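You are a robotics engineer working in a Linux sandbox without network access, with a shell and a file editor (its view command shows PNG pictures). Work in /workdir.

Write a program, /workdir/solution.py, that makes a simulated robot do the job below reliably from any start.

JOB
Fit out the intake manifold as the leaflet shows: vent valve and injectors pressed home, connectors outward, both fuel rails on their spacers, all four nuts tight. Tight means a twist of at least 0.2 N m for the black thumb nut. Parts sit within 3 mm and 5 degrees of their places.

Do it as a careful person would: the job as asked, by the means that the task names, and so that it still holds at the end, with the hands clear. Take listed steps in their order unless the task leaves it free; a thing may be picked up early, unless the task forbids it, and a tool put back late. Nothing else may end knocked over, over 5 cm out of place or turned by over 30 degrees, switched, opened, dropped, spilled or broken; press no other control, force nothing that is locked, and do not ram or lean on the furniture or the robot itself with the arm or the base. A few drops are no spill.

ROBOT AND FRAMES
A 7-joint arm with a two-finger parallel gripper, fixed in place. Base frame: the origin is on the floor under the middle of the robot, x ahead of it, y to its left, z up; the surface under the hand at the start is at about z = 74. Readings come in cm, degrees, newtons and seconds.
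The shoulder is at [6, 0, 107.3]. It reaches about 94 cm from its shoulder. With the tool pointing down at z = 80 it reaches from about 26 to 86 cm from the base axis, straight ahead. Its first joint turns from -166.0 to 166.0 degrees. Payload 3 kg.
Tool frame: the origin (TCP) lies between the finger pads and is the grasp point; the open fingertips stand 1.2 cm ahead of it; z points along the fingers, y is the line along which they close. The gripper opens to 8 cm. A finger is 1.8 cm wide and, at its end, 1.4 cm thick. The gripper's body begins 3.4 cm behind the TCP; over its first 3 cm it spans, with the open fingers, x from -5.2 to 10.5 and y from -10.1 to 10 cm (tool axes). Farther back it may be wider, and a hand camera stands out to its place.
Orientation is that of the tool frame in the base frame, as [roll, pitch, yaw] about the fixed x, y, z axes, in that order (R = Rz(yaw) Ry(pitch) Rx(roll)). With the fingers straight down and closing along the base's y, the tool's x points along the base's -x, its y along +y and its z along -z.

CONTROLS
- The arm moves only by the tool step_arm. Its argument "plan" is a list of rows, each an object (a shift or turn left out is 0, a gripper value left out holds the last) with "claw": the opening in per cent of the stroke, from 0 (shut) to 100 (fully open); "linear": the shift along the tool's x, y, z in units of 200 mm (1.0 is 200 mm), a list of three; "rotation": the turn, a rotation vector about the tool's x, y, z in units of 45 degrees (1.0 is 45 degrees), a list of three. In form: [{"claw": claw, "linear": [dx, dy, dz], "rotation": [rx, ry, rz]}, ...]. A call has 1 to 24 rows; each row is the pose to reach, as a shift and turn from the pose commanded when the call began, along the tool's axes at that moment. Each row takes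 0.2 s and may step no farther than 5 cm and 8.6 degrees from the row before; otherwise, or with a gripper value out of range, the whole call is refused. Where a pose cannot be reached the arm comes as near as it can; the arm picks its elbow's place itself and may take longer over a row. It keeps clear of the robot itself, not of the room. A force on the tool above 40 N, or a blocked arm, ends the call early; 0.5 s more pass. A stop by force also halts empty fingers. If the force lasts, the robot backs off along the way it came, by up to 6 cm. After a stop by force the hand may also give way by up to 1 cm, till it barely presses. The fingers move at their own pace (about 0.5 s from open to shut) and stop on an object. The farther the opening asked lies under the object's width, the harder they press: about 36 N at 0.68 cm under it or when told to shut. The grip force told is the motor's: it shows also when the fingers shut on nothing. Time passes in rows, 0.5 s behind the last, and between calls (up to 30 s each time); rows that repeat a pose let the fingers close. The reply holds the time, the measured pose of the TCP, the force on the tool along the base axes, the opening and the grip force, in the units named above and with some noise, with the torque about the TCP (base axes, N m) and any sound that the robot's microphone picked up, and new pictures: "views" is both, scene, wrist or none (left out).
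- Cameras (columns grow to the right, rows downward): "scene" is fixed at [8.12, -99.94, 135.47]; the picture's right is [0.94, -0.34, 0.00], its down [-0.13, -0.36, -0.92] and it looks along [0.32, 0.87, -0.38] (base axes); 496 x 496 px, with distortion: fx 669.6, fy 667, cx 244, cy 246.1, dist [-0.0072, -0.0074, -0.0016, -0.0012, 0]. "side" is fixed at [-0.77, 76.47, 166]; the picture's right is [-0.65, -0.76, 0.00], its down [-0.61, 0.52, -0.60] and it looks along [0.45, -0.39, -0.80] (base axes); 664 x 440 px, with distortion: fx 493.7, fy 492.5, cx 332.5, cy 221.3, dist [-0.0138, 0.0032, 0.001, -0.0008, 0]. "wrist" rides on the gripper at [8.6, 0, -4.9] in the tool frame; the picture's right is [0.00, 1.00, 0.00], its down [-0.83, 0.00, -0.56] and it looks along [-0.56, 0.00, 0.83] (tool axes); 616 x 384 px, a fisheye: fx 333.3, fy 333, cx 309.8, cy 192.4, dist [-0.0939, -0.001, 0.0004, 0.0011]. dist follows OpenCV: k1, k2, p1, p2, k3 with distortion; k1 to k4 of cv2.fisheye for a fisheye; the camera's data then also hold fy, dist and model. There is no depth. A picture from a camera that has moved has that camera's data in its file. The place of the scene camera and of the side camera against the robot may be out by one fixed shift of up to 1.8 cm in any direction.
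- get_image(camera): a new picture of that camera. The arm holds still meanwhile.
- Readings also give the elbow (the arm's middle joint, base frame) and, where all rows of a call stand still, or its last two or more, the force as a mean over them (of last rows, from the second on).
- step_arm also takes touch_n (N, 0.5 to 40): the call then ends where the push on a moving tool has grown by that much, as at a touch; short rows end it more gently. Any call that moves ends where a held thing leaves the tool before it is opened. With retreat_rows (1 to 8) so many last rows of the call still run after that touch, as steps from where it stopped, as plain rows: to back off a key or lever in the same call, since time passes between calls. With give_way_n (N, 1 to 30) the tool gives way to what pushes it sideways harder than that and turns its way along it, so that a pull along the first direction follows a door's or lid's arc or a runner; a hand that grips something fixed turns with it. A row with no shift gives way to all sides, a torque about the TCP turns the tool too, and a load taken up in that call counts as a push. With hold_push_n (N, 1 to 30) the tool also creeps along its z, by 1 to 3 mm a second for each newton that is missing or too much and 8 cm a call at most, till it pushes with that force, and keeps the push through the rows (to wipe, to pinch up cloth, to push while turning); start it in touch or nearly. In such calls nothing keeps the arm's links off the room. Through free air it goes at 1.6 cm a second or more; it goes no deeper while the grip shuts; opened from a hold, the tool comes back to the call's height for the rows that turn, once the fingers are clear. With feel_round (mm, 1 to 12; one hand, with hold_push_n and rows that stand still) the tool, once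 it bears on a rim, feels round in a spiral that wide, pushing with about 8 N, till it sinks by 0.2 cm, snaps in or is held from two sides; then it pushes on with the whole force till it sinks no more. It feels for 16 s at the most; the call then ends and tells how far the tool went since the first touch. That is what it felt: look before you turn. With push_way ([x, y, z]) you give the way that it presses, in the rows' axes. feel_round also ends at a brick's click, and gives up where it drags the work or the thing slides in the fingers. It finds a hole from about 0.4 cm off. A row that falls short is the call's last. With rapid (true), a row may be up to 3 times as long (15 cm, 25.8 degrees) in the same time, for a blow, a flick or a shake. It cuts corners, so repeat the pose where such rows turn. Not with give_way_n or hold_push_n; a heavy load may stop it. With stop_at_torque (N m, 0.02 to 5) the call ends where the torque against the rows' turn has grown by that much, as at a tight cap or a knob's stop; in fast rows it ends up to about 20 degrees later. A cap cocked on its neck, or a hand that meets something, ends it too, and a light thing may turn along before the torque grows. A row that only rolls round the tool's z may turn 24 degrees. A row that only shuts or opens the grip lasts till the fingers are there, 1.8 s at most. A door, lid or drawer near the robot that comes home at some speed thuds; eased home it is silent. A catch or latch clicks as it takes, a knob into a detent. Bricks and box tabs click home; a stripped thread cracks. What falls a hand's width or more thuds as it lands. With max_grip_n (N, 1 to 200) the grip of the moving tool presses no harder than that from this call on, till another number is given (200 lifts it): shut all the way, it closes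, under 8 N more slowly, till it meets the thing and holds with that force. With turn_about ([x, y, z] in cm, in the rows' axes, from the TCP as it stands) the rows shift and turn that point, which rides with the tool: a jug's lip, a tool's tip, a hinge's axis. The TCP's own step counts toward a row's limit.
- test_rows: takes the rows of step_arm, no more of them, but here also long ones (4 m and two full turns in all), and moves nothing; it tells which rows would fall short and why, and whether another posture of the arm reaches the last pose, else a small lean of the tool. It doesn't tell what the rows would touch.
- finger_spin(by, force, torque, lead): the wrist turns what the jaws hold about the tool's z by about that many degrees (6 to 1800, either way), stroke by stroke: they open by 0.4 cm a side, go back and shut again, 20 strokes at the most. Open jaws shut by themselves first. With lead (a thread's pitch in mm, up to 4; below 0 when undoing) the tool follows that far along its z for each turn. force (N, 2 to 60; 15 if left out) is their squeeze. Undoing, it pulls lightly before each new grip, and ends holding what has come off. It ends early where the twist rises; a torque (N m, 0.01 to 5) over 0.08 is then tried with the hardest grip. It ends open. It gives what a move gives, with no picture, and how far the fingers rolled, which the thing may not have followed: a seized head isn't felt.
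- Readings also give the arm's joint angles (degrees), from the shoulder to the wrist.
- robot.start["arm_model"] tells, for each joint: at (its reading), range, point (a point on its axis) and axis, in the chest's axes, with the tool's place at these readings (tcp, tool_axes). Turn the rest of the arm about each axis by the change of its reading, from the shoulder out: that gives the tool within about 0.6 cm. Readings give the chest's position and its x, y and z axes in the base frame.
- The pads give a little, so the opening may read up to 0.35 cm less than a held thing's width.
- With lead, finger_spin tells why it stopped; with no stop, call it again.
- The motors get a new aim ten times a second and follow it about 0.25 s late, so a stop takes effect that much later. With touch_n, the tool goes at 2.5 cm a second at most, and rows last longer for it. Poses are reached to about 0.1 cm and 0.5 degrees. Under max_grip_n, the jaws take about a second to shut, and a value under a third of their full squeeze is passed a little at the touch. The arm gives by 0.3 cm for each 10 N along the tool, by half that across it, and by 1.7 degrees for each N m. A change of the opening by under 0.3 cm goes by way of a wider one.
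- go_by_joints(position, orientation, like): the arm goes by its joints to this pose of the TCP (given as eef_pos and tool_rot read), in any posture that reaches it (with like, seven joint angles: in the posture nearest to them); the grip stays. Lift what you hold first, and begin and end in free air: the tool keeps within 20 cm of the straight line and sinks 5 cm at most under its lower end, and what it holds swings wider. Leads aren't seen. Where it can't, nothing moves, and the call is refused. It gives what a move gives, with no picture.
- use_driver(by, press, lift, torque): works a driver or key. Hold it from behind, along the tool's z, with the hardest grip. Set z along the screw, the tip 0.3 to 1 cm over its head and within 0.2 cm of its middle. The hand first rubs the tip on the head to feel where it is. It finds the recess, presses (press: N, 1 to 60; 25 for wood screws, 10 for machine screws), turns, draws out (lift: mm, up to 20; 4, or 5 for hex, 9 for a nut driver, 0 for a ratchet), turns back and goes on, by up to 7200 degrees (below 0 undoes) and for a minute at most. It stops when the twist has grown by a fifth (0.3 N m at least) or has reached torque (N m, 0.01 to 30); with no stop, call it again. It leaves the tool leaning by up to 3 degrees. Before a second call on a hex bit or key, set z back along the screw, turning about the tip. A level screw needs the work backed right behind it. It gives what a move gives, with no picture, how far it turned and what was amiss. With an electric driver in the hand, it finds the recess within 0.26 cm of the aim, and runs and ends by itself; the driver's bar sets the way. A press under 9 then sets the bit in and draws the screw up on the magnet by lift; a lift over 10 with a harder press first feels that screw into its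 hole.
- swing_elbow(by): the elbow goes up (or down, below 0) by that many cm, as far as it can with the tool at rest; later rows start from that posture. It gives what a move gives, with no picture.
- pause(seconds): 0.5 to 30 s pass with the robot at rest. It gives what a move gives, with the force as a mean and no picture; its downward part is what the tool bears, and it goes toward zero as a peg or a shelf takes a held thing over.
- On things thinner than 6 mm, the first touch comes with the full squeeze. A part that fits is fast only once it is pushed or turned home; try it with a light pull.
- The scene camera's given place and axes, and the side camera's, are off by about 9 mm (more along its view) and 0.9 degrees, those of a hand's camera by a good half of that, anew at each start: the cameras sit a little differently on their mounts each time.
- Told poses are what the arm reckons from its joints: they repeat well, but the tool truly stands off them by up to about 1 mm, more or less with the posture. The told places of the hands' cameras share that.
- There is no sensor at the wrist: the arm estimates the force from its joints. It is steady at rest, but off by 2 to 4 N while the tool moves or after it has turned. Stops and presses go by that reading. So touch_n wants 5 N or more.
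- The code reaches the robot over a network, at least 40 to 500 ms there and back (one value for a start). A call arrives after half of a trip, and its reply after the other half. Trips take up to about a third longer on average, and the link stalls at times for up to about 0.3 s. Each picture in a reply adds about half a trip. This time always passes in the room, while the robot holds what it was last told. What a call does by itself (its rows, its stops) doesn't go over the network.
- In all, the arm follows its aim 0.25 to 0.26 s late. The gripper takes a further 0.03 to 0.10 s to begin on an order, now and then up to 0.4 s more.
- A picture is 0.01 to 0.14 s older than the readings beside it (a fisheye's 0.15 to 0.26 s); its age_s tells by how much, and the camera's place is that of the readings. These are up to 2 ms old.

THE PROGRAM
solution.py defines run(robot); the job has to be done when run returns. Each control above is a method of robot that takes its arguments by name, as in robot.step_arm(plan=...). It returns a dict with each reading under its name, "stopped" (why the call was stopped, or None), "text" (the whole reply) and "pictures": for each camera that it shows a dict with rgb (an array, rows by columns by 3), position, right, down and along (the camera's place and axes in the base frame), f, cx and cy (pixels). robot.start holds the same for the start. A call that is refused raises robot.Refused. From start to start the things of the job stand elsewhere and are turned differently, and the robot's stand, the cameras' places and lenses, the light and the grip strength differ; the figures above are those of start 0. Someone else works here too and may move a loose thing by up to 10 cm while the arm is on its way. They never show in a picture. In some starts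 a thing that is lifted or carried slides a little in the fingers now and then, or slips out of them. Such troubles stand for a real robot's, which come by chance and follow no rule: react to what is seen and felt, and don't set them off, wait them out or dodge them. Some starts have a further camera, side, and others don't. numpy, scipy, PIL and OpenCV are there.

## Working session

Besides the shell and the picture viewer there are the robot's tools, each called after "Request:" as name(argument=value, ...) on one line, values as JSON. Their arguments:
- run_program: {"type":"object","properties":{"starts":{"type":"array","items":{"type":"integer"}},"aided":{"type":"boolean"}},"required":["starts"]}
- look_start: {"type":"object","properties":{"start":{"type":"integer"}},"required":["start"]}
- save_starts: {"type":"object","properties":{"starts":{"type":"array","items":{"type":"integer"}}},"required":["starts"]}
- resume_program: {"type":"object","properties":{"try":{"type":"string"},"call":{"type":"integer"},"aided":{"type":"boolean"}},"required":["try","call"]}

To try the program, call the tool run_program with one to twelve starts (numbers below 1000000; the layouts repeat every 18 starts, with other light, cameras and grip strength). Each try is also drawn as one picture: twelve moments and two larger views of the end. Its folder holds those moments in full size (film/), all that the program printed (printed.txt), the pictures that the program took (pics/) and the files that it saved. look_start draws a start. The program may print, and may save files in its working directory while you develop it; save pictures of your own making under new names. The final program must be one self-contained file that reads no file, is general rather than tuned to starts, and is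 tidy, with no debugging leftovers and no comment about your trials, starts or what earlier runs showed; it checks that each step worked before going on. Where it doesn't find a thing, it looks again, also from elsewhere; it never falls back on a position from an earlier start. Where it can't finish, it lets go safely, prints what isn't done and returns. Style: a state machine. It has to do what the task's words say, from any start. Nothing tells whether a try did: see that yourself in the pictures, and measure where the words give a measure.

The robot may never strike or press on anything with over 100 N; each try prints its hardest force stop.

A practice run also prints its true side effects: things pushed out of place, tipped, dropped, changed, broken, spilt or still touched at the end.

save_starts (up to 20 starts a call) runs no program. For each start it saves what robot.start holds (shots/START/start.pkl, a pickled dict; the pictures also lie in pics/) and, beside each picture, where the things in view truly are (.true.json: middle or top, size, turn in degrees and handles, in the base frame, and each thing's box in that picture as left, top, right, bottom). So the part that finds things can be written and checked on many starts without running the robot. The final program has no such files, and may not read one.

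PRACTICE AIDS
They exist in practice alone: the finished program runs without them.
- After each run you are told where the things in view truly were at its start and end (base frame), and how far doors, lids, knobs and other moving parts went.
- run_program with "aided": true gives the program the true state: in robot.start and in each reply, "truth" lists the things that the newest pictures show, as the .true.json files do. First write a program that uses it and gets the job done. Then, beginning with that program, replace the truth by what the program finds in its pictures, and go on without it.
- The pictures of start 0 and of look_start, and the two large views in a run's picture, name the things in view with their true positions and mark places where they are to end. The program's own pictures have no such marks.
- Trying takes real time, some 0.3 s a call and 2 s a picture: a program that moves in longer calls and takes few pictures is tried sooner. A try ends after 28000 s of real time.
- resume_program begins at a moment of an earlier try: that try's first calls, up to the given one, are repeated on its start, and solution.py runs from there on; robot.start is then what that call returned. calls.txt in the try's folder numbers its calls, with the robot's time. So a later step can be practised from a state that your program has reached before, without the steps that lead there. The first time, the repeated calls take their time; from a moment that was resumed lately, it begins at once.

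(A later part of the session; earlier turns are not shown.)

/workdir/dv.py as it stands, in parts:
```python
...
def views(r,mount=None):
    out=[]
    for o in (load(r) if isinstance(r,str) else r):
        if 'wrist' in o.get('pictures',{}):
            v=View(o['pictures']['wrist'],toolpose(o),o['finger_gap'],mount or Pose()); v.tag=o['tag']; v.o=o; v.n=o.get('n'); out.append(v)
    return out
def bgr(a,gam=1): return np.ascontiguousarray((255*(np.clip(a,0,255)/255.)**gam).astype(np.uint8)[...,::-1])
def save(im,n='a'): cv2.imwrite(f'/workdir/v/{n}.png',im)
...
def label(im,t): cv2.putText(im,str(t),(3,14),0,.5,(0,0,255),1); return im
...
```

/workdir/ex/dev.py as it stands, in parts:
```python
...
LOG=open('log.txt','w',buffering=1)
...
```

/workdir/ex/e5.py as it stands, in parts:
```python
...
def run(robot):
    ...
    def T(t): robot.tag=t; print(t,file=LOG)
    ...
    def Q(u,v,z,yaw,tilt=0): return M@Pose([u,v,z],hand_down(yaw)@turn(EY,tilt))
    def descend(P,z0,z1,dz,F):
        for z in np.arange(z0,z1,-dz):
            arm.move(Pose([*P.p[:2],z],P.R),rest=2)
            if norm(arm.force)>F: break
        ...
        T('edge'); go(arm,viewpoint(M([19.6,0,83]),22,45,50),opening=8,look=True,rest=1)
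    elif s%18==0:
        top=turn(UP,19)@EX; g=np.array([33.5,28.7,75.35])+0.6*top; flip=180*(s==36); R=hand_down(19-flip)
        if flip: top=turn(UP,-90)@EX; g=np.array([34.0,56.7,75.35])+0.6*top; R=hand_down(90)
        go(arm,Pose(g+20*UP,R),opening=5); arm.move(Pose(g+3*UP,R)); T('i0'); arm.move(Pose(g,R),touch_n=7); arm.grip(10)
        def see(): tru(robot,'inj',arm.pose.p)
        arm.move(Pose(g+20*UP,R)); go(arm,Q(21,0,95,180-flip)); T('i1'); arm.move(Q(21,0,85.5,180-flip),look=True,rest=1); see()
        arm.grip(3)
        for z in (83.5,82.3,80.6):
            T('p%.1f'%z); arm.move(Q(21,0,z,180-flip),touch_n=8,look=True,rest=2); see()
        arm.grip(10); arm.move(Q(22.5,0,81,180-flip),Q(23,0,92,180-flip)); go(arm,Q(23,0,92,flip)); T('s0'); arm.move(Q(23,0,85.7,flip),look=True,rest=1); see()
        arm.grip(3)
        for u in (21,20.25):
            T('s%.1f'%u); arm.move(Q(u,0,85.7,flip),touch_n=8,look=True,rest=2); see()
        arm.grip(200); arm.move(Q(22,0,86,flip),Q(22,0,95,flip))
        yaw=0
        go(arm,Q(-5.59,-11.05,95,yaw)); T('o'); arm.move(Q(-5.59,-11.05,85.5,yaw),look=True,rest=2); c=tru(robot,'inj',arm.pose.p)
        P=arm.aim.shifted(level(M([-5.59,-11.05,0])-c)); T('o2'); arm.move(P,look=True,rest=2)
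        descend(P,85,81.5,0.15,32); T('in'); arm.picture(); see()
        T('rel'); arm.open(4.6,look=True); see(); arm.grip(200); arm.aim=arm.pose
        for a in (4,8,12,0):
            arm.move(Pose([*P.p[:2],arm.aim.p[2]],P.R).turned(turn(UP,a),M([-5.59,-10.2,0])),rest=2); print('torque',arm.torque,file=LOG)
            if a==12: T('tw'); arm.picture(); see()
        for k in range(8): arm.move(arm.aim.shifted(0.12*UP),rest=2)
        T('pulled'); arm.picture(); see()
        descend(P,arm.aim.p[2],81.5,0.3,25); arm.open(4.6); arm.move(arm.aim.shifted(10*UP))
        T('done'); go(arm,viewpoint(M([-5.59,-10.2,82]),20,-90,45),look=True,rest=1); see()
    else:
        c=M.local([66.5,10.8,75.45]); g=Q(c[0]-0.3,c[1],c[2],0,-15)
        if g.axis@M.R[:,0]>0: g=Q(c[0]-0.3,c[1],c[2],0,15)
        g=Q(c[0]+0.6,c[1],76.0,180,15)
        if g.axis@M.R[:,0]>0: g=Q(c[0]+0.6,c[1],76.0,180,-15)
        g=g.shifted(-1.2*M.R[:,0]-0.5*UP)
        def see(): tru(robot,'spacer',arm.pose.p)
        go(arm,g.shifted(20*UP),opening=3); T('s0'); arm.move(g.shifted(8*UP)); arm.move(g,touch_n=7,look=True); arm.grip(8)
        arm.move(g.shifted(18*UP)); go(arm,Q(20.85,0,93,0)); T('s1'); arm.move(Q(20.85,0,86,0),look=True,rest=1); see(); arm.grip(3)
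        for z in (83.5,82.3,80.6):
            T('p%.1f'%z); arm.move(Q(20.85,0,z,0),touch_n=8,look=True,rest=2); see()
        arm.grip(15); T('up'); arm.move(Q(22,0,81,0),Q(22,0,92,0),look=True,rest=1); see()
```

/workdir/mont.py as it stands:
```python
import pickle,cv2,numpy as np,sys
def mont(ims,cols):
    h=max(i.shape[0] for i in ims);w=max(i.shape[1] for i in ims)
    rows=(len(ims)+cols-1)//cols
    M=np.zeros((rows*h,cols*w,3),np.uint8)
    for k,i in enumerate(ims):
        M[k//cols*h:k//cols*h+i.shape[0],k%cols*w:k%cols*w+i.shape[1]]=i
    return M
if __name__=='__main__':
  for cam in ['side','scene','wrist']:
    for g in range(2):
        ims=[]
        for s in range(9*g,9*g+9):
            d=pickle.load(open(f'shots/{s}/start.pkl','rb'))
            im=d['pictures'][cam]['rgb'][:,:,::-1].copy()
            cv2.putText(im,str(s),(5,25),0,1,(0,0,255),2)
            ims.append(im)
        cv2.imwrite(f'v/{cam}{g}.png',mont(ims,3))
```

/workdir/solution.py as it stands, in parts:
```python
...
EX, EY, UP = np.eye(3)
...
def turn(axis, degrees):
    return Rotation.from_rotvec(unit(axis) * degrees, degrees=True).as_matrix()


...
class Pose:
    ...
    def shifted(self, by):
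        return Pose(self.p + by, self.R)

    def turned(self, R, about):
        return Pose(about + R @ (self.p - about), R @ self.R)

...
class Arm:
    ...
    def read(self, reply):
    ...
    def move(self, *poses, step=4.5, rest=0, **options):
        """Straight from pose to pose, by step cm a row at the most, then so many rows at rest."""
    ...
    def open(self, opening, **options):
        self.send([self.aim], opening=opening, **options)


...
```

```bash
cd /workdir && cat > lg.sh <<'E'
sed -e 's/ t=[0-9]*\/[0-9]*([0-9.]*)//' -e "s/'//g" -e 's/, / /g' runs/$1/log.txt | cut -c1-${2:-170}
E
chmod +x lg.sh; ./lg.sh 008_start18; echo; ./lg.sh 008_start36 | head -60
```

```text
  #1 7  p=[34.08 28.88 95.33] F=[-1.1 1.4 1.2] gap=5.00/0  
    q [ 55.  -14.3  -9.7 153.7  -3.3  40.3  29.5] [ 46. -14.   0. 154.   0.  40.  27.] [0.03 0.37]
  #2 4  p=[34.06 28.89 78.4] F=[-1.9 0.5 1.2] gap=5.00/0  
i0
  #3 1 {touch_n: 7} p=[34.07 28.86 75.32] F=[-0.7 -0.2 0.8] gap=5.00/0  
  #4 1 {max_grip_n: 10} p=[34.09 28.85 75.33] F=[-0.7 -0.9 0.9] gap=3.53/9  
  #5 5  p=[34.06 28.87 95.36] F=[0.8 -0.2 -0.5] gap=3.53/9  
  #6 11  p=[50.96 3.15 95.0] F=[-0.1 -0.6 -1.1] gap=3.53/9  
    q [ 49.   -8.1 -45.5 145.1  -8.6  40.9 -79.5] [  4.  -6.   0. 145.   0.  40. -86.] [0.02 0.22]
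i1
  #7 4P  p=[50.94 3.12 85.53] F=[-2.5 -0.1 -1.1] gap=3.53/9  
    truth fuel injector [50.9 2.5 85.1] 177.0 90 [84.0 86.2]
  #8 1 {max_grip_n: 3} p=[50.94 3.12 85.51] F=[-2.7 -0.9 -0.5] gap=3.57/3  
p83.5
  #9 3P {touch_n: 8} p=[51.0 3.11 84.22] F=[3.5 0.8 -0.3] gap=3.57/3 stopped in row 2: the force on the tool changed by as much as was aske 
    truth fuel injector [51.0 2.5 83.7] 140.0 85 [82.3 85.2]
p82.3
  #10 3P {touch_n: 8} p=[50.98 3.08 84.1] F=[-1.9 -1.2 0.1] gap=3.61/4 stopped in row 1: the force on the tool changed by as much as was aske 
    truth fuel injector [50.9 2.5 83.8] 133.0 74 [81.6 86.0]
p80.6
  #11 3P {touch_n: 8} p=[51.07 3.07 83.53] F=[1.6 2.5 -0.4] gap=3.61/2 stopped in row 1: the force on the tool changed by as much as was aske 
    truth fuel injector [51.0 2.4 83.3] 127.0 67 [80.7 86.0]
  #12 1 {max_grip_n: 10} p=[50.96 3.08 83.51] F=[1.3 -0.4 -1.7] gap=3.57/8  
  #13 4  p=[50.82 1.18 91.98] F=[-1.6 0.3 -1.0] gap=3.59/10  
  #14 24  p=[50.83 1.2 91.98] F=[6.4 -0.2 0.0] gap=3.59/9  
    q [ 36.3  -2.6 -35.  146.7  -2.8  35.4  93.3] [  1.  -2.  -0. 147.   0.  36.  91.] [0.14 0.32]
s0
  #15 3P  p=[50.86 1.19 85.7] F=[4.9 -2.2 -0.4] gap=3.59/9  
    truth fuel injector [50.9 1.7 85.5] -59.0 54 [82.3 88.7]
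  #16 1 {max_grip_n: 3} p=[50.85 1.19 85.68] F=[4.9 -1.7 -0.5] gap=3.61/3  
s21.0
  #17 3P {touch_n: 8} p=[50.82 3.2 85.66] F=[-0.6 2.1 -0.4] gap=3.61/3  
    truth fuel injector [50.9 3.7 85.5] -59.0 54 [82.3 88.6]
s20.2
  #18 3P {touch_n: 8} p=[50.84 3.96 85.64] F=[-1.5 -0.3 -0.2] gap=3.61/3  
    truth fuel injector [50.9 4.5 85.4] -59.0 54 [82.3 88.6]
  #19 1 {max_grip_n: 200} p=[50.85 3.96 85.68] F=[-0.9 -0.6 -0.8] gap=3.55/22  
  #20 3  p=[50.84 2.17 95.02] F=[1.9 -1.3 -2.4] gap=3.55/21  
unreachable [39.9  29.72 95.  ] [[ 4.12453030e+01 -5.71055243e+00 -1.25399610e-03  1.45249451e+02
  -1.39325395e-03  4.04606320e+01  1.31238572e+02]]
o
  #21 9P  p=[39.75 29.77 85.47] F=[0.8 -1.4 0.9] gap=3.55/21  
    truth fuel injector [39.8 30.3 85.3] -59.0 54 [82.1 88.4]
o2
  #22 3P  p=[39.97 29.24 85.42] F=[-1.1 -0.2 -1.4] gap=3.55/21  
  #23 3  p=[39.92 29.2 84.95] F=[-0.1 -0.6 -1.2] gap=3.55/21  
  #24 3  p=[39.92 29.21 84.77] F=[-0.5 -0.7 -0.6] gap=3.55/22  
  #25 3  p=[39.89 29.17 84.65] F=[-0.1 -0.4 0.1] gap=3.55/21  
  #26 3  p=[39.9 29.2 84.5] F=[0.8 -0.4 -0.8] gap=3.55/22  
  #27 3  p=[39.88 29.21 84.37] F=[1.4 -0.1 -0.9] gap=3.55/21  
  #28 3  p=[39.88 29.18 84.2] F=[-0.5 -0.5 -2.2] gap=3.55/22  
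  #29 3  p=[39.89 29.18 84.07] F=[-0.6 -0.2 -2.0] gap=3.55/21  
  #30 3  p=[39.87 29.17 83.88] F=[1.2 0.4 -2.0] gap=3.55/21  
  #31 3  p=[39.87 29.16 83.78] F=[1.8 0.0 -1.6] gap=3.55/21  
  #32 3  p=[39.92 29.13 83.57] F=[1.4 0.2 -0.8] gap=3.55/21  
  #33 3  p=[39.93 29.15 83.47] F=[0.8 -0.5 -0.4] gap=3.55/22  
  #34 3  p=[39.91 29.15 83.29] F=[1.1 -0.5 -1.7] gap=3.55/22  
  #35 3  p=[39.9 29.14 83.15] F=[0.3 -0.4 -0.5] gap=3.55/22  
  #36 3  p=[39.92 29.14 83.02] F=[-0.7 0.7 -0.1] gap=3.55/22  
  #37 3  p=[39.92 29.15 82.84] F=[-0.4 0.1 -0.2] gap=3.55/21  
  #38 3  p=[39.91 29.17 82.73] F=[-0.4 0.6 0.8] gap=3.55/21  
  #39 3  p=[39.89 29.18 82.56] F=[0.7 0.7 0.2] gap=3.55/21  
  #40 3  p=[39.88 29.17 82.43] F=[0.4 0.6 0.7] gap=3.55/22  
  #41 3  p=[39.88 29.17 82.26] F=[0.7 0.5 0.8] gap=3.55/21  
  #42 3  p=[39.88 29.22 82.15] F=[-0.6 2.6 2.7] gap=3.55/22  
  #43 3  p=[39.92 29.24 82.11] F=[-2.2 3.1 6.7] gap=3.55/22  
  #44 3  p=[39.91 29.32 82.01] F=[-1.3 3.3 5.9] gap=3.55/21  
  #45 3  p=[39.93 29.29 81.91] F=[-1.1 2.8 8.2] gap=3.55/21  
  #46 3  p=[39.94 29.26 81.8] F=[-1.0 2.5 10.2] gap=3.55/21  
in
  #47 get_image 
    truth fuel injector [40.0 29.9 81.7] -52.0 60 [78.7 84.6]
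rel
  #48 1P  p=[39.71 29.28 81.94] F=[-7.7 0.8 5.5] gap=4.45/0  
    truth fuel injector [39.9 29.8 81.2] 4.0 90 [79.9 82.5]
  #49 1 {max_grip_n: 200} p=[39.96 29.24 81.95] F=[-1.7 -0.7 2.8] gap=3.53/23  
  #50 3  p=[40.05 29.17 81.95] F=[-2.7 3.2 9.8] gap=3.53/23  
torque [-0.24 -0.09  0.33]
  #51 3  p=[40.03 28.99 81.95] F=[-4.7 -2.0 12.5] gap=3.53/22  
torque [-0.27 -0.32 -0.04]
  #52 3  p=[40.01 28.82 81.93] F=[-8.5 -4.1 13.4] gap=3.53/22  
torque [-0.24 -0.03 -0.09]
tw
  #53 get_image 
    truth fuel injector [39.9 29.4 81.2] 16.0 90 [80.0 82.5]
  #54 4  p=[40.08 29.23 81.92] F=[-1.9 -0.6 10.7] gap=3.53/23  
torque [ 0.05 -0.11  0.24]
  #55 3  p=[40.08 29.19 81.93] F=[-1.1 1.2 7.5] gap=3.53/23  
  #56 3  p=[40.09 29.18 81.95] F=[-1.3 0.0 5.0] gap=3.53/23  
  #57 3  p=[40.0 29.14 81.95] F=[0.1 -0.8 2.2] gap=3.53/23  
  #58 3  p=[39.98 29.07 81.96] F=[0.1 0.3 0.6] gap=3.53/23  
  #59 3  p=[39.96 29.07 82.08] F=[-1.2 0.2 0.2] gap=3.53/22  
  #60 3  p=[39.96 29.07 82.18] F=[-0.5 -0.1 -0.4] gap=3.53/23  
  #61 3  p=[39.98 29.07 82.33] F=[-1.5 0.2 -1.2] gap=3.53/23  
  #62 3  p=[39.97 29.08 82.4] F=[-1.6 0.6 -1.7] gap=3.53/23  
pulled
  #63 get_image 
    truth fuel injector [40.0 29.7 81.7] 3.0 90 [80.4 82.9]
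  #64 3  p=[39.97 29.08 82.45] F=[-0.2 0.4 -2.3] gap=3.53/23  
  #65 3  p=[39.95 29.08 82.15] F=[-0.2 0.1 -0.3] gap=3.53/23  
  #66 3  p=[39.97 29.1 81.96] F=[-1.2 0.5 3.9] gap=3.53/23  
  #67 3  p=[39.98 29.11 81.94] F=[-3.4 -1.2 14.4] gap=3.53/23  
  #68 1  p=[39.86 29.15 82.09] F=[-5.4 -1.3 5.5] gap=4.49/0  
  #69 3  p=[39.99 29.09 91.51] F=[1.6 0.8 -2.8] gap=4.62/0  
done
unreachable [40.75      34.5177162 93.0305724] [[  48.49931375    5.82533917   -1.7060917   132.53536266   -9.38442295
    49.8993834  -216.64633446]]
    truth fuel injector [40.0 29.7 81.2] 1.0 90 [79.9 82.4]

  #1 14  p=[33.94 56.09 95.31] F=[-0.1 5.2 3.0] gap=5.00/0  
    q [ 44.2  22.1  21.  108.5 -10.1  51.1 -20.1] [ 63.  21.  -0. 108.  -0.  51. -27.] [0.07 0.3 ]
  #2 4  p=[33.99 56.17 78.44] F=[0.8 3.0 4.2] gap=5.00/0  
i0
  #3 1 {touch_n: 7} p=[34.02 56.08 75.34] F=[-0.3 0.9 0.3] gap=5.00/0  
  #4 1 {max_grip_n: 10} p=[34.01 56.08 75.35] F=[-0.3 0.4 0.1] gap=3.51/10  
  #5 5  p=[33.96 56.08 95.4] F=[-2.1 0.8 -1.1] gap=3.51/10  
  #6 24  p=[50.92 3.11 95.05] F=[1.1 -6.7 -4.4] gap=3.51/9  
    q [ 16.8  -6.  -12.9 145.3  -2.3  40.4  95.5] [  4.  -6.   0. 145.   0.  40.  94.] [0.06 0.35]
i1
  #7 4P  p=[50.92 3.16 85.54] F=[-0.6 -8.1 -4.0] gap=3.51/10  
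    truth fuel injector [50.9 2.5 85.0] -177.0 90 [83.9 86.2]
  #8 1 {max_grip_n: 3} p=[50.91 3.17 85.52] F=[-0.2 -6.1 -3.3] gap=3.53/5  
p83.5
  #9 3P {touch_n: 8} p=[50.95 3.13 84.26] F=[-0.1 -1.7 0.1] gap=3.55/6 stopped in row 2: the force on the tool changed by as much as was aske 
    truth fuel injector [50.9 2.5 83.8] 163.0 88 [82.5 85.1]
p82.3
  #10 3P {touch_n: 8} p=[50.95 3.12 84.25] F=[-1.8 1.2 -0.2] gap=3.55/5 stopped in row 1: the force on the tool changed by as much as was aske 
    truth fuel injector [50.9 2.5 83.8] 162.0 88 [82.5 85.1]
p80.6
  #11 3P {touch_n: 8} p=[50.94 3.11 84.25] F=[-1.9 -1.3 1.9] gap=3.55/5 stopped in row 1: the force on the tool changed by as much as was aske 
    truth fuel injector [50.9 2.5 83.8] 162.0 88 [82.5 85.1]
  #12 1 {max_grip_n: 10} p=[50.94 3.11 84.25] F=[-0.8 -0.5 -0.3] gap=3.53/8  
  #13 4  p=[51.04 3.16 84.24] F=[-1.8 -0.3 5.1] gap=3.55/9 stopped in row 2: the force on the tool passed its limit at 45 N (the  {stops so far: 1 the hardest at 45 N}
  #14 24  p=[50.96 1.08 91.92] F=[-0.4 5.6 2.9] gap=3.55/9  {stops so far: 1 the hardest at 45 N}
    q [  6.   -1.8  -4.6 146.4  -0.4  35.6 -87.8] [  1.  -2.  -0. 146.  -0.  36. -89.] [0.09 0.46]
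s0
  #15 3P  p=[50.96 1.06 85.57] F=[0.2 5.1 1.3] gap=3.55/8  {stops so far: 1 the hardest at 45 N}
    truth fuel injector [51.0 1.7 85.2] -37.0 84 [83.7 86.7]
  #16 1 {max_grip_n: 3} p=[50.96 1.07 85.56] F=[-0.2 3.8 2.5] gap=3.57/5  {stops so far: 1 the hardest at 45 N}
s21.0
  #17 3P {touch_n: 8} p=[50.93 3.05 85.59] F=[-0.6 3.3 -0.2] gap=3.57/5  {stops so far: 1 the hardest at 45 N}
    truth fuel injector [51.0 3.7 85.2] -37.0 84 [83.7 86.7]
s20.2
  #18 3P {touch_n: 8} p=[51.0 3.79 85.58] F=[0.7 -1.3 -0.5] gap=3.57/5  {stops so far: 1 the hardest at 45 N}
    truth fuel injector [51.0 4.4 85.2] -37.0 84 [83.6 86.7]
  #19 1 {max_grip_n: 200} p=[50.99 3.79 85.56] F=[0.2 -1.0 -1.1] gap=3.50/39  {stops so far: 1 the hardest at 45 N}
  #20 3  p=[50.94 2.02 94.96] F=[-1.0 -0.5 0.1] gap=3.46/36  {stops so far: 1 the hardest at 45 N}
unreachable [39.9  29.72 95.  ] [[ 4.12237978e+01 -5.69539195e+00  2.22277678e-03  1.45222609e+02
   2.26773693e-05  4.04760698e+01  1.31222594e+02]]
o
  #21 24P  p=[39.96 29.68 85.43] F=[-0.5 -9.1 -2.6] gap=3.44/36  {stops so far: 1 the hardest at 45 N}
    truth fuel injector [39.9 29.1 85.1] 114.0 87 [84.0 86.3]
o2
  #22 3P  p=[39.93 30.25 85.4] F=[0.4 -8.3 -3.7] gap=3.44/37  {stops so far: 1 the hardest at 45 N}
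  #23 3  p=[39.89 30.23 84.89] F=[0.7 -7.9 -3.9] gap=3.44/36  {stops so far: 1 the hardest at 45 N}
  #24 3  p=[39.87 30.26 84.77] F=[0.9 -8.3 -3.5] gap=3.44/36  {stops so far: 1 the hardest at 45 N}
  #25 3  p=[39.89 30.22 84.6] F=[0.5 -9.0 -4.3] gap=3.44/36  {stops so far: 1 the hardest at 45 N}
  #26 3  p=[39.9 30.22 84.42] F=[0.1 -8.7 -3.3] gap=3.44/36  {stops so far: 1 the hardest at 45 N}
  #27 3  p=[39.91 30.28 84.26] F=[1.9 -8.2 -3.3] gap=3.44/36  {stops so far: 1 the hardest at 45 N}
  #28 3  p=[39.9 30.27 84.15] F=[0.3 -9.0 -1.9] gap=3.44/36  {stops so far: 1 the hardest at 45 N}
  #29 3  p=[39.9 30.31 83.97] F=[1.5 -8.1 -3.3] gap=3.44/36  {stops so far: 1 the hardest at 45 N}
  #30 3  p=[39.87 30.29 83.87] F=[1.5 -8.0 -3.0] gap=3.44/36  {stops so far: 1 the hardest at 45 N}
  #31 3  p=[39.87 30.28 83.69] F=[-0.1 -8.2 -3.7] gap=3.44/36  {stops so far: 1 the hardest at 45 N}
  #32 3  p=[39.86 30.26 83.54] F=[-0.1 -6.3 -3.5] gap=3.44/36  {stops so far: 1 the hardest at 45 N}
  #33 3  p=[39.88 30.29 83.42] F=[0.9 -7.9 -2.8] gap=3.44/36  {stops so far: 1 the hardest at 45 N}
  #34 3  p=[39.86 30.27 83.25] F=[0.8 -6.5 -3.7] gap=3.44/36  {stops so far: 1 the hardest at 45 N}
  #35 3  p=[39.94 30.23 83.08] F=[-0.7 -9.3 -4.7] gap=3.44/36  {stops so far: 1 the hardest at 45 N}
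  #36 3  p=[39.94 30.24 82.92] F=[2.3 -8.5 -4.2] gap=3.44/36  {stops so far: 1 the hardest at 45 N}
  #37 3  p=[39.94 30.26 82.78] F=[2.3 -8.5 -3.1] gap=3.44/36  {stops so far: 1 the hardest at 45 N}
```

```bash
cd /workdir && cat > sv.py <<'E'
from dv import *
# sv.py run tags crop(x0,y0,x1,y1) cols scale
V=views(sys.argv[1]); tags=sys.argv[2].split(','); x0,y0,x1,y1=map(int,sys.argv[3].split(',')); k=float(sys.argv[5])
save(mont([label(cv2.resize(bgr(v.rgb[y0:y1,x0:x1],0.75),None,fx=k,fy=k,interpolation=cv2.INTER_CUBIC),'%s %s'%(v.n,v.tag)) for v in V if (tags==['all'] and v.tag!='start') or v.tag in tags or str(v.n) in tags],int(sys.argv[4])))
E
python sv.py 008_start18 all 170,124,450,384 6 1
```

```text
(no output)
```

View /workdir/v/a.png

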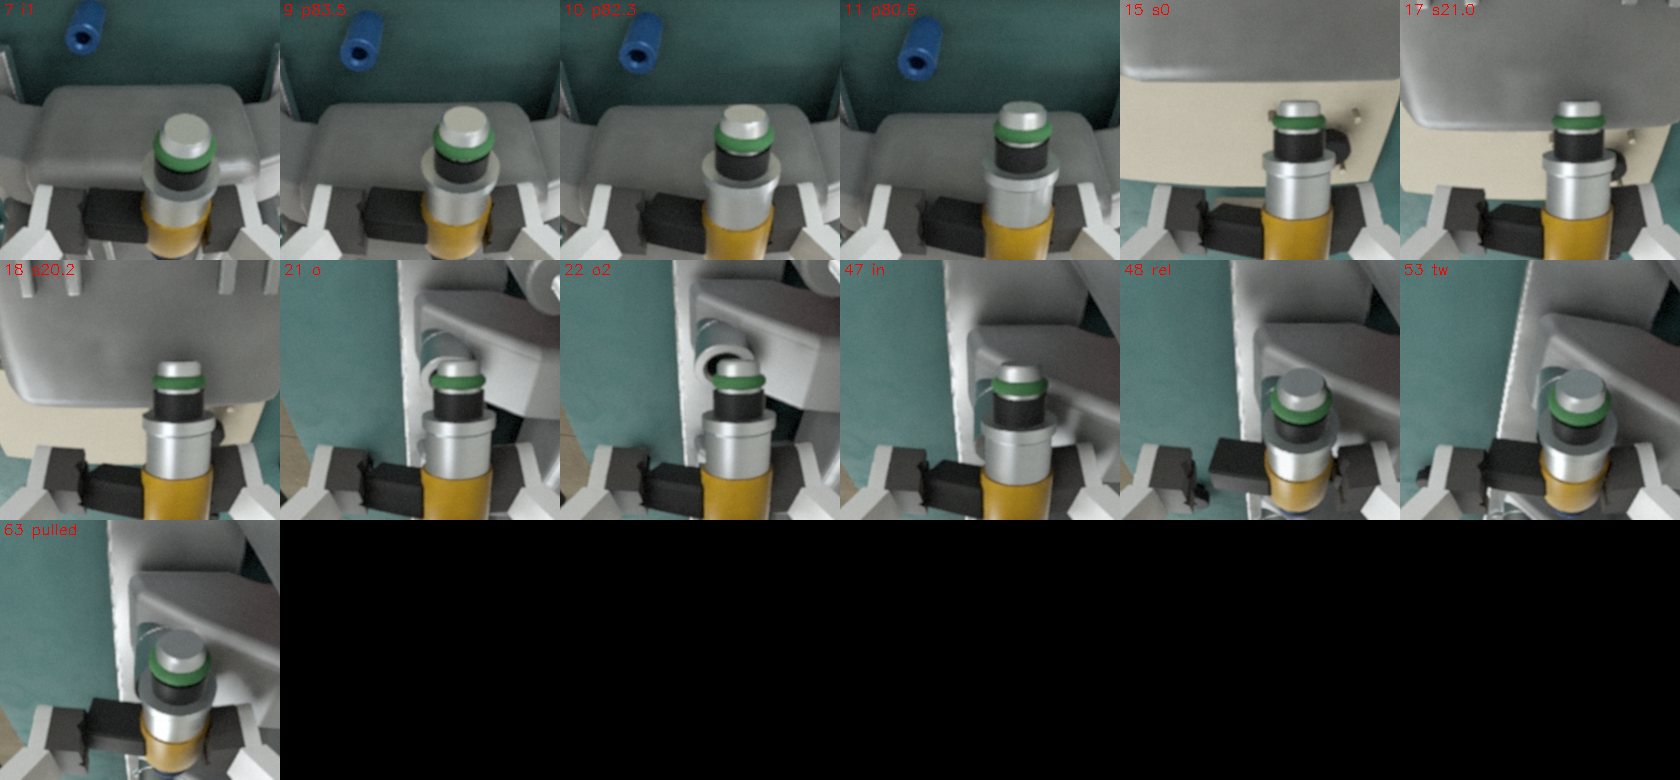

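```bash
cd /workdir && ./lg.sh 008_start1 120; echo; ./lg.sh 008_start5 130
```

```text
v0
  #1 13P  p=[74.76 17.56 82.54] F=[-0.6 -0.2 -0.2] gap=8.00/0  
    q [ 17.6  41.1  -3.8 102.5 -20.   18.8  43.3] [ 20.  41.  -6. 103. -17.  18.  41.] [0.07 0.29]
  #2 9  p=[76.48 17.22 95.01] F=[-0.4 0.5 -0.1] gap=3.57/0  
    q [  0.6  39.8  17.7  79.9 -12.8  62.2 -24.5] [ 14.  38.   0.  80.  -0.  61. -31.] [0.01 0.17]
v1
  #3 5P  p=[76.52 17.27 80.01] F=[0.3 -0.2 -1.6] gap=3.57/0  
v2
  #4 1P {touch_n: 7} p=[76.53 17.28 77.24] F=[-0.4 0.2 1.9] gap=3.57/0  
v3
  #5 1 {max_grip_n: 15} p=[76.52 17.27 77.24] F=[0.5 0.8 0.8] gap=1.91/12  
  #6 4P {max_grip_n: 200} p=[76.49 17.24 94.98] F=[-0.2 0.7 0.1] gap=1.88/21  
  #7 10  p=[44.35 34.63 94.96] F=[0.2 0.3 1.3] gap=1.88/21  
    q [ 14.4   5.   27.7 132.6  -3.2  43.   -0.7] [ 42.   4.  -0. 133.  -0.  43.  -3.] [0.06 0.22]
v4
  #8 6P  p=[44.4 34.61 88.63] F=[0.6 0.7 1.3] gap=1.88/21  
  #9 3  p=[44.38 34.66 87.79] F=[-0.3 1.0 1.2] gap=1.88/21  
  #10 3  p=[44.38 34.66 87.68] F=[-0.3 0.6 1.3] gap=1.88/21  
  #11 3  p=[44.41 34.64 87.54] F=[0.2 -0.7 1.8] gap=1.88/21  
  #12 3  p=[44.4 34.61 87.44] F=[-0.9 0.3 4.0] gap=1.88/21  
  #13 3  p=[44.4 34.64 87.35] F=[-0.8 0.2 4.8] gap=1.88/21  
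  #14 3  p=[44.4 34.62 87.27] F=[-1.6 -0.5 5.8] gap=1.88/21  
  #15 3  p=[44.42 34.63 87.11] F=[-1.1 0.7 4.9] gap=1.88/21  
  #16 3  p=[44.45 34.64 87.04] F=[-2.3 0.5 7.0] gap=1.88/21  
  #17 3  p=[44.5 34.68 87.0] F=[-2.3 0.0 9.4] gap=1.88/21  
  #18 3  p=[44.48 34.71 86.94] F=[-1.6 0.3 11.2] gap=1.88/21  
  #19 3  p=[44.49 34.71 86.84] F=[-1.1 -0.3 13.1] gap=1.88/21  
  #20 3  p=[44.52 34.7 86.8] F=[-0.5 -0.2 15.5] gap=1.88/21  
  #21 3  p=[44.5 34.69 86.58] F=[-0.8 -0.7 13.7] gap=1.88/21  
  #22 3  p=[44.51 34.66 86.38] F=[-0.6 0.0 12.6] gap=1.91/21  
  #23 3  p=[44.48 34.66 86.28] F=[-1.0 0.4 14.7] gap=1.91/21  {heard: snap}
  #24 3  p=[44.5 34.68 86.21] F=[-3.8 -2.5 16.9] gap=1.91/22  
  #25 3  p=[44.48 34.65 86.09] F=[-2.9 -1.5 18.3] gap=1.91/21  
  #26 3  p=[44.48 34.66 85.98] F=[-3.5 -3.1 19.2] gap=1.91/21  
  #27 3  p=[44.48 34.65 85.98] F=[-3.4 -1.9 20.7] gap=1.91/21  
  #28 3  p=[44.48 34.66 85.95] F=[-6.2 -5.4 25.7] gap=1.91/20  
  #29 3  p=[44.5 34.68 85.61] F=[-3.9 -2.0 19.5] gap=1.91/21  
  #30 3  p=[44.52 34.68 85.53] F=[-4.3 -2.3 21.6] gap=1.91/21  
v5
  #31 1P  p=[44.51 34.67 85.52] F=[-0.4 0.7 1.3] gap=3.60/0  
  #32 2  p=[44.33 34.64 92.19] F=[-0.1 0.8 1.1] gap=3.60/0  
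v7
  #33 6P  p=[41.42 31.64 93.28] F=[-0.8 2.2 1.6] gap=3.60/0  
    q [ 16.2  -3.7  27.8 154.5  14.1   8.3 -14.6] [ 42.  -3.   0. 155.   6.   8.  -9.] [0.05 0.29]
touch
  #34 13  p=[52.89 26.14 94.96] F=[-0.7 1.6 1.1] gap=0.00/16  
    q [   9.     8.    20.2  128.4   -3.7   44.3 -103.2] [  29.    7.   -0.  129.   -0.   44. -106.] [0.04 0.24]
  #35 3  p=[52.85 26.12 85.28] F=[0.3 1.5 1.6] gap=0.00/16  
  #36 3  p=[52.82 26.16 84.56] F=[0.5 2.1 1.5] gap=0.00/16  
  #37 3  p=[52.8 26.18 84.41] F=[0.6 1.9 0.3] gap=0.00/16  
  #38 3  p=[52.81 26.18 84.26] F=[0.7 1.9 1.1] gap=0.00/16  
  #39 3  p=[52.82 26.16 84.15] F=[0.5 2.1 1.9] gap=0.00/16  
  #40 3  p=[52.82 26.16 84.15] F=[-0.9 1.5 6.3] gap=0.00/16  
  #41 3  p=[52.82 26.16 84.15] F=[-1.6 1.0 8.5] gap=0.00/15  
  #42 1  p=[52.76 26.17 85.21] F=[0.8 2.7 0.2] gap=0.00/17  
  #43 1  p=[53.84 25.09 85.22] F=[0.2 2.8 1.0] gap=0.00/16  
  #44 3  p=[53.85 25.09 84.6] F=[0.8 2.5 1.9] gap=0.00/16  
  #45 3  p=[53.85 25.09 84.39] F=[-0.1 2.5 1.2] gap=0.00/16  
  #46 3  p=[53.85 25.08 84.29] F=[-0.4 2.7 1.4] gap=0.00/16  
  #47 3  p=[53.85 25.08 84.17] F=[-0.4 2.3 1.2] gap=0.00/16  
  #48 3  p=[53.86 25.08 84.16] F=[-2.0 2.2 5.4] gap=0.00/16  
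  #49 3  p=[53.86 25.09 84.16] F=[-3.2 1.9 8.1] gap=0.00/16  
  #50 1  p=[53.84 25.12 85.21] F=[0.3 2.0 0.7] gap=0.00/16  
  #51 1  p=[54.25 24.7 85.28] F=[-0.2 2.7 1.4] gap=0.00/16  
  #52 3  p=[54.28 24.77 84.56] F=[1.0 1.9 2.0] gap=0.00/16  
  #53 3  p=[54.27 24.76 84.43] F=[0.6 2.1 1.6] gap=0.00/17  
  #54 3  p=[54.27 24.75 84.29] F=[0.3 2.2 0.8] gap=0.00/15  
  #55 3  p=[54.29 24.78 84.14] F=[0.3 2.8 2.8] gap=0.00/16  
  #56 3  p=[54.29 24.78 84.14] F=[-0.9 2.3 6.0] gap=0.00/17  
  #57 3  p=[54.29 24.78 84.14] F=[-1.7 1.8 7.9] gap=0.00/16  
  #58 1  p=[54.22 24.77 85.26] F=[-0.4 2.1 0.2] gap=0.00/16  
  #59 1  p=[54.49 24.5 85.26] F=[-0.3 1.8 1.2] gap=0.00/16  
  #60 3  p=[54.45 24.53 84.52] F=[0.0 2.2 1.5] gap=0.00/16  
  #61 3  p=[54.46 24.53 84.41] F=[-0.2 2.4 1.0] gap=0.00/16  
  #62 3  p=[54.46 24.5 84.26] F=[-0.1 1.5 1.0] gap=0.00/17  
  #63 3  p=[54.47 24.52 84.12] F=[-0.4 1.8 1.5] gap=0.00/16  
  #64 3  p=[54.47 24.52 84.12] F=[-2.0 1.1 6.0] gap=0.00/16  
  #65 3  p=[54.47 24.52 84.12] F=[-2.7 0.6 8.2] gap=0.00/16  
  #66 1  p=[54.43 24.5 85.22] F=[1.6 2.4 1.4] gap=0.00/16  
  #67 2  p=[55.65 23.27 82.0] F=[0.1 1.3 1.6] gap=0.00/16  
  #68 3  p=[54.97 24.04 81.97] F=[0.2 1.9 1.6] gap=0.00/16  
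u [ 2.09727871e+01 -1.41421356e-02  8.19700000e+01]
  #69 3  p=[54.94 24.02 81.96] F=[2.6 -0.1 1.0] gap=0.00/16  
u [ 2.09657161e+01 -4.94974747e-02  8.19600000e+01]
  #70 3  p=[54.94 24.02 81.96] F=[4.6 -2.5 0.7] gap=0.00/16  
u [ 2.09657161e+01 -4.94974747e-02  8.19600000e+01]
  #71 3  p=[54.94 24.02 81.96] F=[6.8 -2.7 -0.1] gap=0.00/16  
u [ 2.09657161e+01 -4.94974747e-02  8.19600000e+01]
  #72 3  p=[54.94 24.02 81.96] F=[8.2 -5.2 -0.2] gap=0.00/16  
u [ 2.09657161e+01 -4.94974747e-02  8.19600000e+01]
  #73 1  p=[55.06 23.85 81.96] F=[0.3 2.5 1.1] gap=0.00/16  
body
  #74 1P {touch_n: 7} p=[55.15 23.87 79.48] F=[0.2 -0.3 0.6] gap=0.00/16 stopped in row 1: the force on the tool changed
  #75 4  p=[55.62 23.33 93.01] F=[-0.2 0.0 -0.4] gap=0.00/16  
edge
  #76 14P  p=[48.81 19.89 94.81] F=[-1.4 -0.8 -0.3] gap=8.00/0  
    q [  6.7  -6.2  19.1 150.9  20.   21.2 -37.3] [ 24.  -6.   2. 151.  16.  21. -34.] [0.07 0.49]

  #1 19  p=[66.08 11.15 95.48] F=[0.1 -2.6 -1.8] gap=3.02/0  
    q [  30.7   25.2  -26.5  102.9   24.9   66.4 -142. ] [   6.   23.    2.  104.   12.   63. -134.] [0.08 0.22]
s0
  #2 3  p=[66.07 11.15 83.53] F=[-0.3 -2.6 -2.0] gap=3.02/0  
  #3 2P {touch_n: 7} p=[66.14 11.15 77.57] F=[-0.6 -1.3 1.3] gap=3.02/0 stopped in row 2: the force on the tool changed by as much
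  #4 1 {max_grip_n: 8} p=[66.11 11.21 77.61] F=[-0.4 -0.4 1.0] gap=0.09/0  
  #5 4  p=[65.97 11.29 93.49] F=[-0.3 -0.1 0.3] gap=0.09/0  
  #6 24  p=[65.58 13.61 93.0] F=[-0.1 2.6 1.5] gap=0.09/0  
    q [ 65.   35.1 -57.6 111.   36.4  54.4  34.7] [ 13.  20.   0. 113.   0.  47.  58.] [0.12 0.14]
s1
  #7 3P  p=[65.55 13.56 86.02] F=[0.7 4.3 2.4] gap=0.09/0  
    truth rail spacer [66.5 10.8 74.8] -134.0 90 [73.8 75.7]
  #8 1 {max_grip_n: 3} p=[65.54 13.55 86.01] F=[0.7 4.0 2.4] gap=0.09/0  
p83.5
  #9 3P {touch_n: 8} p=[65.49 13.62 84.25] F=[-1.2 0.2 1.5] gap=0.08/0 stopped in row 2: the force on the tool changed by as much 
    truth rail spacer [66.5 10.8 74.8] -134.0 90 [73.8 75.7]
p82.3
  #10 3P {touch_n: 8} p=[65.5 13.62 84.25] F=[-0.1 -0.2 1.1] gap=0.08/0 stopped in row 1: the force on the tool changed by as much
    truth rail spacer [66.5 10.8 74.8] -134.0 90 [73.8 75.7]
p80.6
  #11 3P {touch_n: 8} p=[65.5 13.62 84.25] F=[-1.0 0.1 1.0] gap=0.08/0 stopped in row 1: the force on the tool changed by as much 
    truth rail spacer [66.5 10.8 74.8] -134.0 90 [73.8 75.7]
  #12 1 {max_grip_n: 15} p=[65.5 13.62 84.25] F=[-0.7 -0.1 0.4] gap=0.09/0  
up
  #13 5P  p=[65.68 13.59 84.24] F=[0.3 -1.5 3.0] gap=0.10/1 stopped in row 2: the force on the tool passed its limit at 42 N (the 
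    truth rail spacer [66.5 10.8 74.8] -134.0 90 [73.8 75.7]
```

```bash
cd /workdir && python sv.py 008_start1 all 130,84,490,384 5 1
```

```text
(no output)
```

View /workdir/v/a.png

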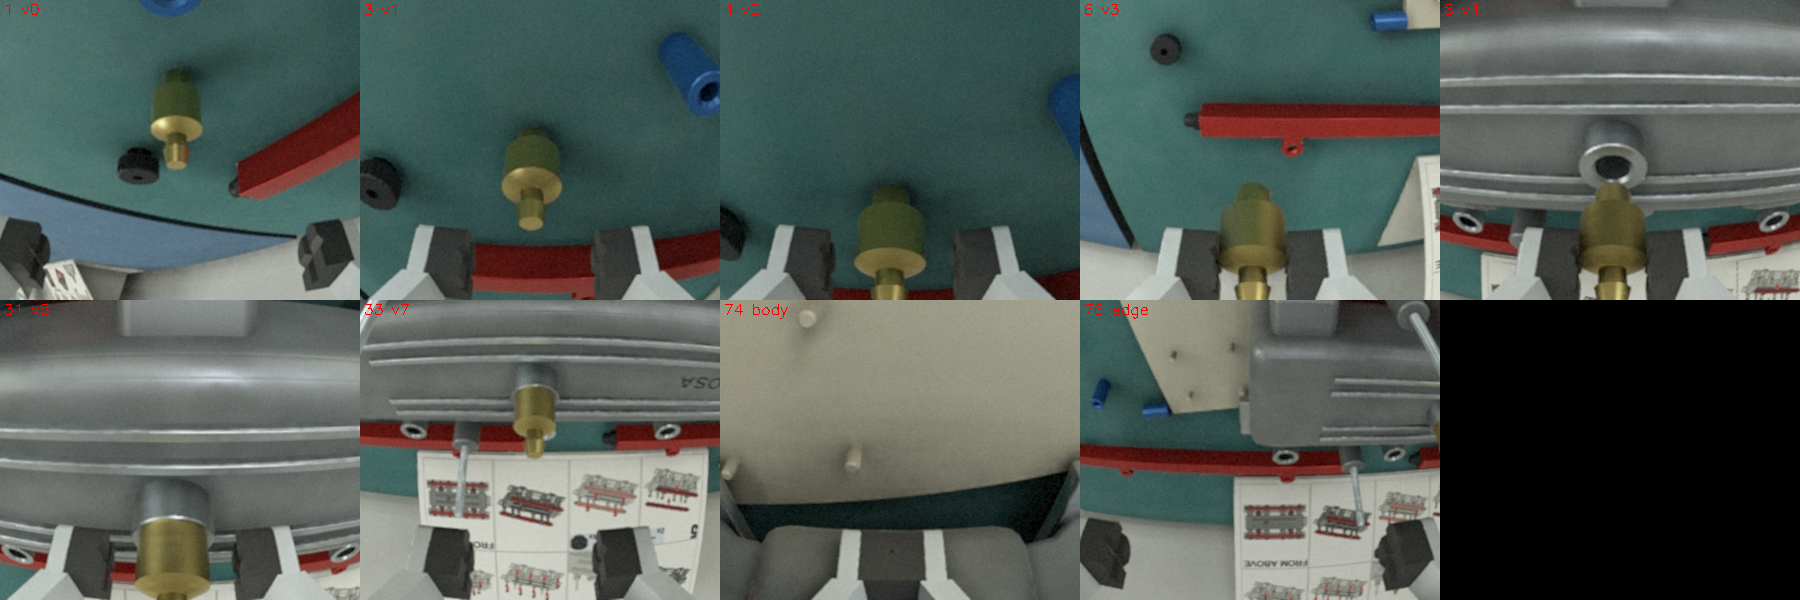

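```bash
cd /workdir && python - <<'E'
s=open('ex/e5.py').read()
s=s.replace('Q(21,0,','Q(21.3,0,').replace('for u in (21,20.25)','for u in (20.6,)').replace('85.7,flip','86.4,flip').replace('Q(22,0,86,flip)','Q(22,0,86.5,flip)')
s=s.replace('yaw=0\n','yaw=180; sg=-1 if flip else 1\n').replace('-11.05','sg*11.05').replace('-10.2','sg*10.2').replace('20.85','21.25')
s=s.replace("descend(P,85,81.5,0.15,32)","descend(P,84.7,82,0.2,30)").replace('for k in range(8): arm.move(arm.aim.shifted(0.12*UP)','for k in range(6): arm.move(arm.aim.shifted(0.2*UP)').replace("81.5,0.3,25","82.3,0.4,25")
s=s.replace("g=g.shifted(-1.2*M.R[:,0]-0.5*UP)","g=g.shifted(-0.35*UP); g=g.turned(turn(M.R[:,1],8),g.p); print(M.R.T@g.axis,file=LOG)").replace("Q(21.25,0,93,0)","Q(21.25,0,93,180)").replace("Q(21.25,0,86,0)","Q(21.25,0,86,180)").replace("Q(21.25,0,z,0)","Q(21.25,0,z,180)").replace("Q(22,0,81,0),Q(22,0,92,0)","Q(22,0,81,180),Q(22,0,92,180)")
s=s.replace("(83.5,82.3,80.6)","(83,80.2)")
open('ex/e5.py','w').write(s)
E
cat src/*.py ex/dev.py ex/e5.py > solution.py
```

```text
(no output)
```

Request:
run_program(starts=[18,36,5], aided=true)

```text
start 18: the program ran to its end; ended at 93 s after 56 calls; force stops 0; side effects: none; picture: runs/009_start18/film.png
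truly, at the start (base frame, cm): rail spacer middle [53.7, 1.7, 75.5], turned 69.0 degrees; rail spacer middle [65.6, -3.4, 75.5], turned -90.0 degrees; rail spacer middle [32.5, -15.7, 75.5], turned -60.0 degrees; rail spacer middle [61.0, -0.4, 75.5], turned -83.0 degrees; fuel rail middle [72.8, 47.8, 75.2], turned -88.0 degrees; fuel rail middle [73.2, 0.5, 75.2], turned -92.0 degrees; fuel injector middle [33.2, 40.2, 74.9], turned -81.0 degrees; fuel injector middle [34.0, 56.7, 74.9], turned 0.0 degrees; fuel injector middle [35.3, 45.8, 74.9], turned 102.0 degrees; fuel injector middle [56.9, 69.8, 74.9], turned -165.0 degrees; fuel injector middle [33.5, 28.7, 74.9], turned 109.0 degrees; fuel injector middle [64.2, 50.1, 74.9], turned 67.0 degrees; fuel injector middle [46.8, 69.3, 74.9], turned 120.0 degrees; fuel injector middle [69.5, 23.9, 74.9], turned 46.0 degrees; black thumb nut middle [55.4, -6.2, 75.6], turned 177.0 degrees; black thumb nut middle [58.8, -25.4, 74.8], turned 117.0 degrees
truly, at the end (base frame, cm): rail spacer middle [53.7, 1.7, 75.5], turned 69.0 degrees; rail spacer middle [65.6, -3.4, 75.5], turned -90.0 degrees; rail spacer middle [32.5, -15.7, 75.5], turned -60.0 degrees; rail spacer middle [61.0, -0.4, 75.5], turned -83.0 degrees; fuel rail middle [72.8, 47.8, 75.2], turned -88.0 degrees; fuel rail middle [73.2, 0.5, 75.2], turned -92.0 degrees; fuel injector middle [33.2, 40.2, 74.9], turned -81.0 degrees; fuel injector middle [34.0, 56.7, 74.9], turned 0.0 degrees; fuel injector middle [35.3, 45.8, 74.9], turned 102.0 degrees; fuel injector middle [56.9, 69.8, 74.9], turned -165.0 degrees; fuel injector middle [62.0, 29.6, 82.3], turned 94.0 degrees; fuel injector middle [64.2, 50.1, 74.9], turned 67.0 degrees; fuel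 injector middle [46.8, 69.3, 74.9], turned 120.0 degrees; fuel injector middle [69.5, 23.9, 74.9], turned 46.0 degrees; black thumb nut middle [55.4, -6.2, 75.6], turned 177.0 degrees; black thumb nut middle [58.8, -25.4, 74.8], turned 117.0 degrees

start 36: the program ran to its end; ended at 78 s after 54 calls; force stops 0; side effects: im injector on the floor; picture: runs/009_start36/film.png
truly, at the start (base frame, cm): rail spacer middle [53.7, 1.7, 75.5], turned 69.0 degrees; rail spacer middle [65.6, -3.4, 75.5], turned -90.0 degrees; rail spacer middle [32.5, -15.7, 75.5], turned -60.0 degrees; rail spacer middle [61.0, -0.4, 75.5], turned -83.0 degrees; fuel rail middle [72.8, 47.8, 75.2], turned -88.0 degrees; fuel rail middle [73.2, 0.5, 75.2], turned -92.0 degrees; fuel injector middle [33.2, 40.2, 74.9], turned -81.0 degrees; fuel injector middle [34.0, 56.7, 74.9], turned 0.0 degrees; fuel injector middle [35.3, 45.8, 74.9], turned 102.0 degrees; fuel injector middle [56.9, 69.8, 74.9], turned -165.0 degrees; fuel injector middle [33.5, 28.7, 74.9], turned 109.0 degrees; fuel injector middle [64.2, 50.1, 74.9], turned 67.0 degrees; fuel injector middle [46.8, 69.3, 74.9], turned 120.0 degrees; fuel injector middle [69.5, 23.9, 74.9], turned 46.0 degrees; black thumb nut middle [55.4, -6.2, 75.6], turned 177.0 degrees; black thumb nut middle [58.8, -25.4, 74.8], turned 117.0 degrees
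truly, at the end (base frame, cm): rail spacer middle [53.7, 1.7, 75.5], turned 69.0 degrees; rail spacer middle [65.6, -3.4, 75.5], turned -90.0 degrees; rail spacer middle [32.5, -15.7, 75.5], turned -60.0 degrees; rail spacer middle [61.0, -0.4, 75.5], turned -83.0 degrees; fuel rail middle [72.8, 47.8, 75.2], turned -88.0 degrees; fuel rail middle [73.2, 0.5, 75.2], turned -92.0 degrees; fuel injector middle [33.2, 40.2, 74.9], turned -81.0 degrees; fuel injector middle [19.1, 26.3, 0.9], turned 63.0 degrees; fuel injector middle [35.3, 45.8, 74.9], turned 102.0 degrees; fuel injector middle [56.9, 69.8, 74.9], turned -165.0 degrees; fuel injector middle [33.5, 28.7, 74.9], turned 109.0 degrees; fuel injector middle [64.2, 50.1, 74.9], turned 67.0 degrees; fuel injector middle [46.8, 69.3, 74.9], turned 120.0 degrees; fuel injector middle [69.5, 23.9, 74.9], turned 46.0 degrees; black thumb nut middle [55.4, -6.2, 75.6], turned 177.0 degrees; black thumb nut middle [58.8, -25.4, 74.8], turned 117.0 degrees

start 5: the program ran to its end; ended at 24 s after 12 calls; force stops 0; side effects: im spacer is still touched; picture: runs/009_start5/film.png
truly, at the start (base frame, cm): rail spacer middle [62.7, -7.1, 75.5], turned 149.0 degrees; rail spacer middle [48.8, 4.7, 75.5], turned -146.0 degrees; rail spacer middle [70.9, -7.0, 75.5], turned -72.0 degrees; rail spacer middle [66.5, 10.8, 74.8], turned -134.0 degrees; fuel rail middle [43.1, 68.3, 75.2], turned -44.0 degrees; fuel rail middle [76.4, 28.9, 75.2], turned -45.0 degrees; fuel injector middle [35.7, 22.7, 74.9], turned -146.0 degrees; fuel injector middle [18.3, 57.1, 74.9], turned -30.0 degrees; fuel injector middle [16.3, 54.5, 74.9], turned -131.0 degrees; fuel injector middle [37.6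, 57.8, 74.9], turned 32.0 degrees; fuel injector middle [30.9, 65.4, 74.9], turned 142.0 degrees; fuel injector middle [18.2, 36.6, 74.9], turned 37.0 degrees; fuel injector middle [42.8, 55.8, 74.9], turned 62.0 degrees; fuel injector middle [10.5, 48.4, 74.9], turned -75.0 degrees; black thumb nut middle [74.8, 6.8, 75.6], turned -163.0 degrees; black thumb nut middle [39.8, 14.8, 74.8], turned 24.0 degrees
truly, at the end (base frame, cm): rail spacer middle [62.7, -7.1, 75.5], turned 149.0 degrees; rail spacer middle [48.8, 4.7, 75.5], turned -146.0 degrees; rail spacer middle [70.9, -7.0, 75.5], turned -72.0 degrees; rail spacer middle [66.5, 12.5, 91.3], turned -145.0 degrees; fuel rail middle [43.1, 68.3, 75.2], turned -44.0 degrees; fuel rail middle [76.4, 28.9, 75.2], turned -45.0 degrees; fuel injector middle [35.7, 22.7, 74.9], turned -146.0 degrees; fuel injector middle [18.3, 57.1, 74.9], turned -30.0 degrees; fuel injector middle [16.3, 54.5, 74.9], turned -131.0 degrees; fuel injector middle [37.6, 57.8, 74.9], turned 32.0 degrees; fuel injector middle [30.9, 65.4, 74.9], turned 142.0 degrees; fuel injector middle [18.2, 36.6, 74.9], turned 37.0 degrees; fuel injector middle [42.8, 55.8, 74.9], turned 62.0 degrees; fuel injector middle [10.5, 48.4, 74.9], turned -75.0 degrees; black thumb nut middle [74.8, 6.8, 75.6], turned -163.0 degrees; black thumb nut middle [39.8, 14.8, 74.8], turned 24.0 degrees
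```

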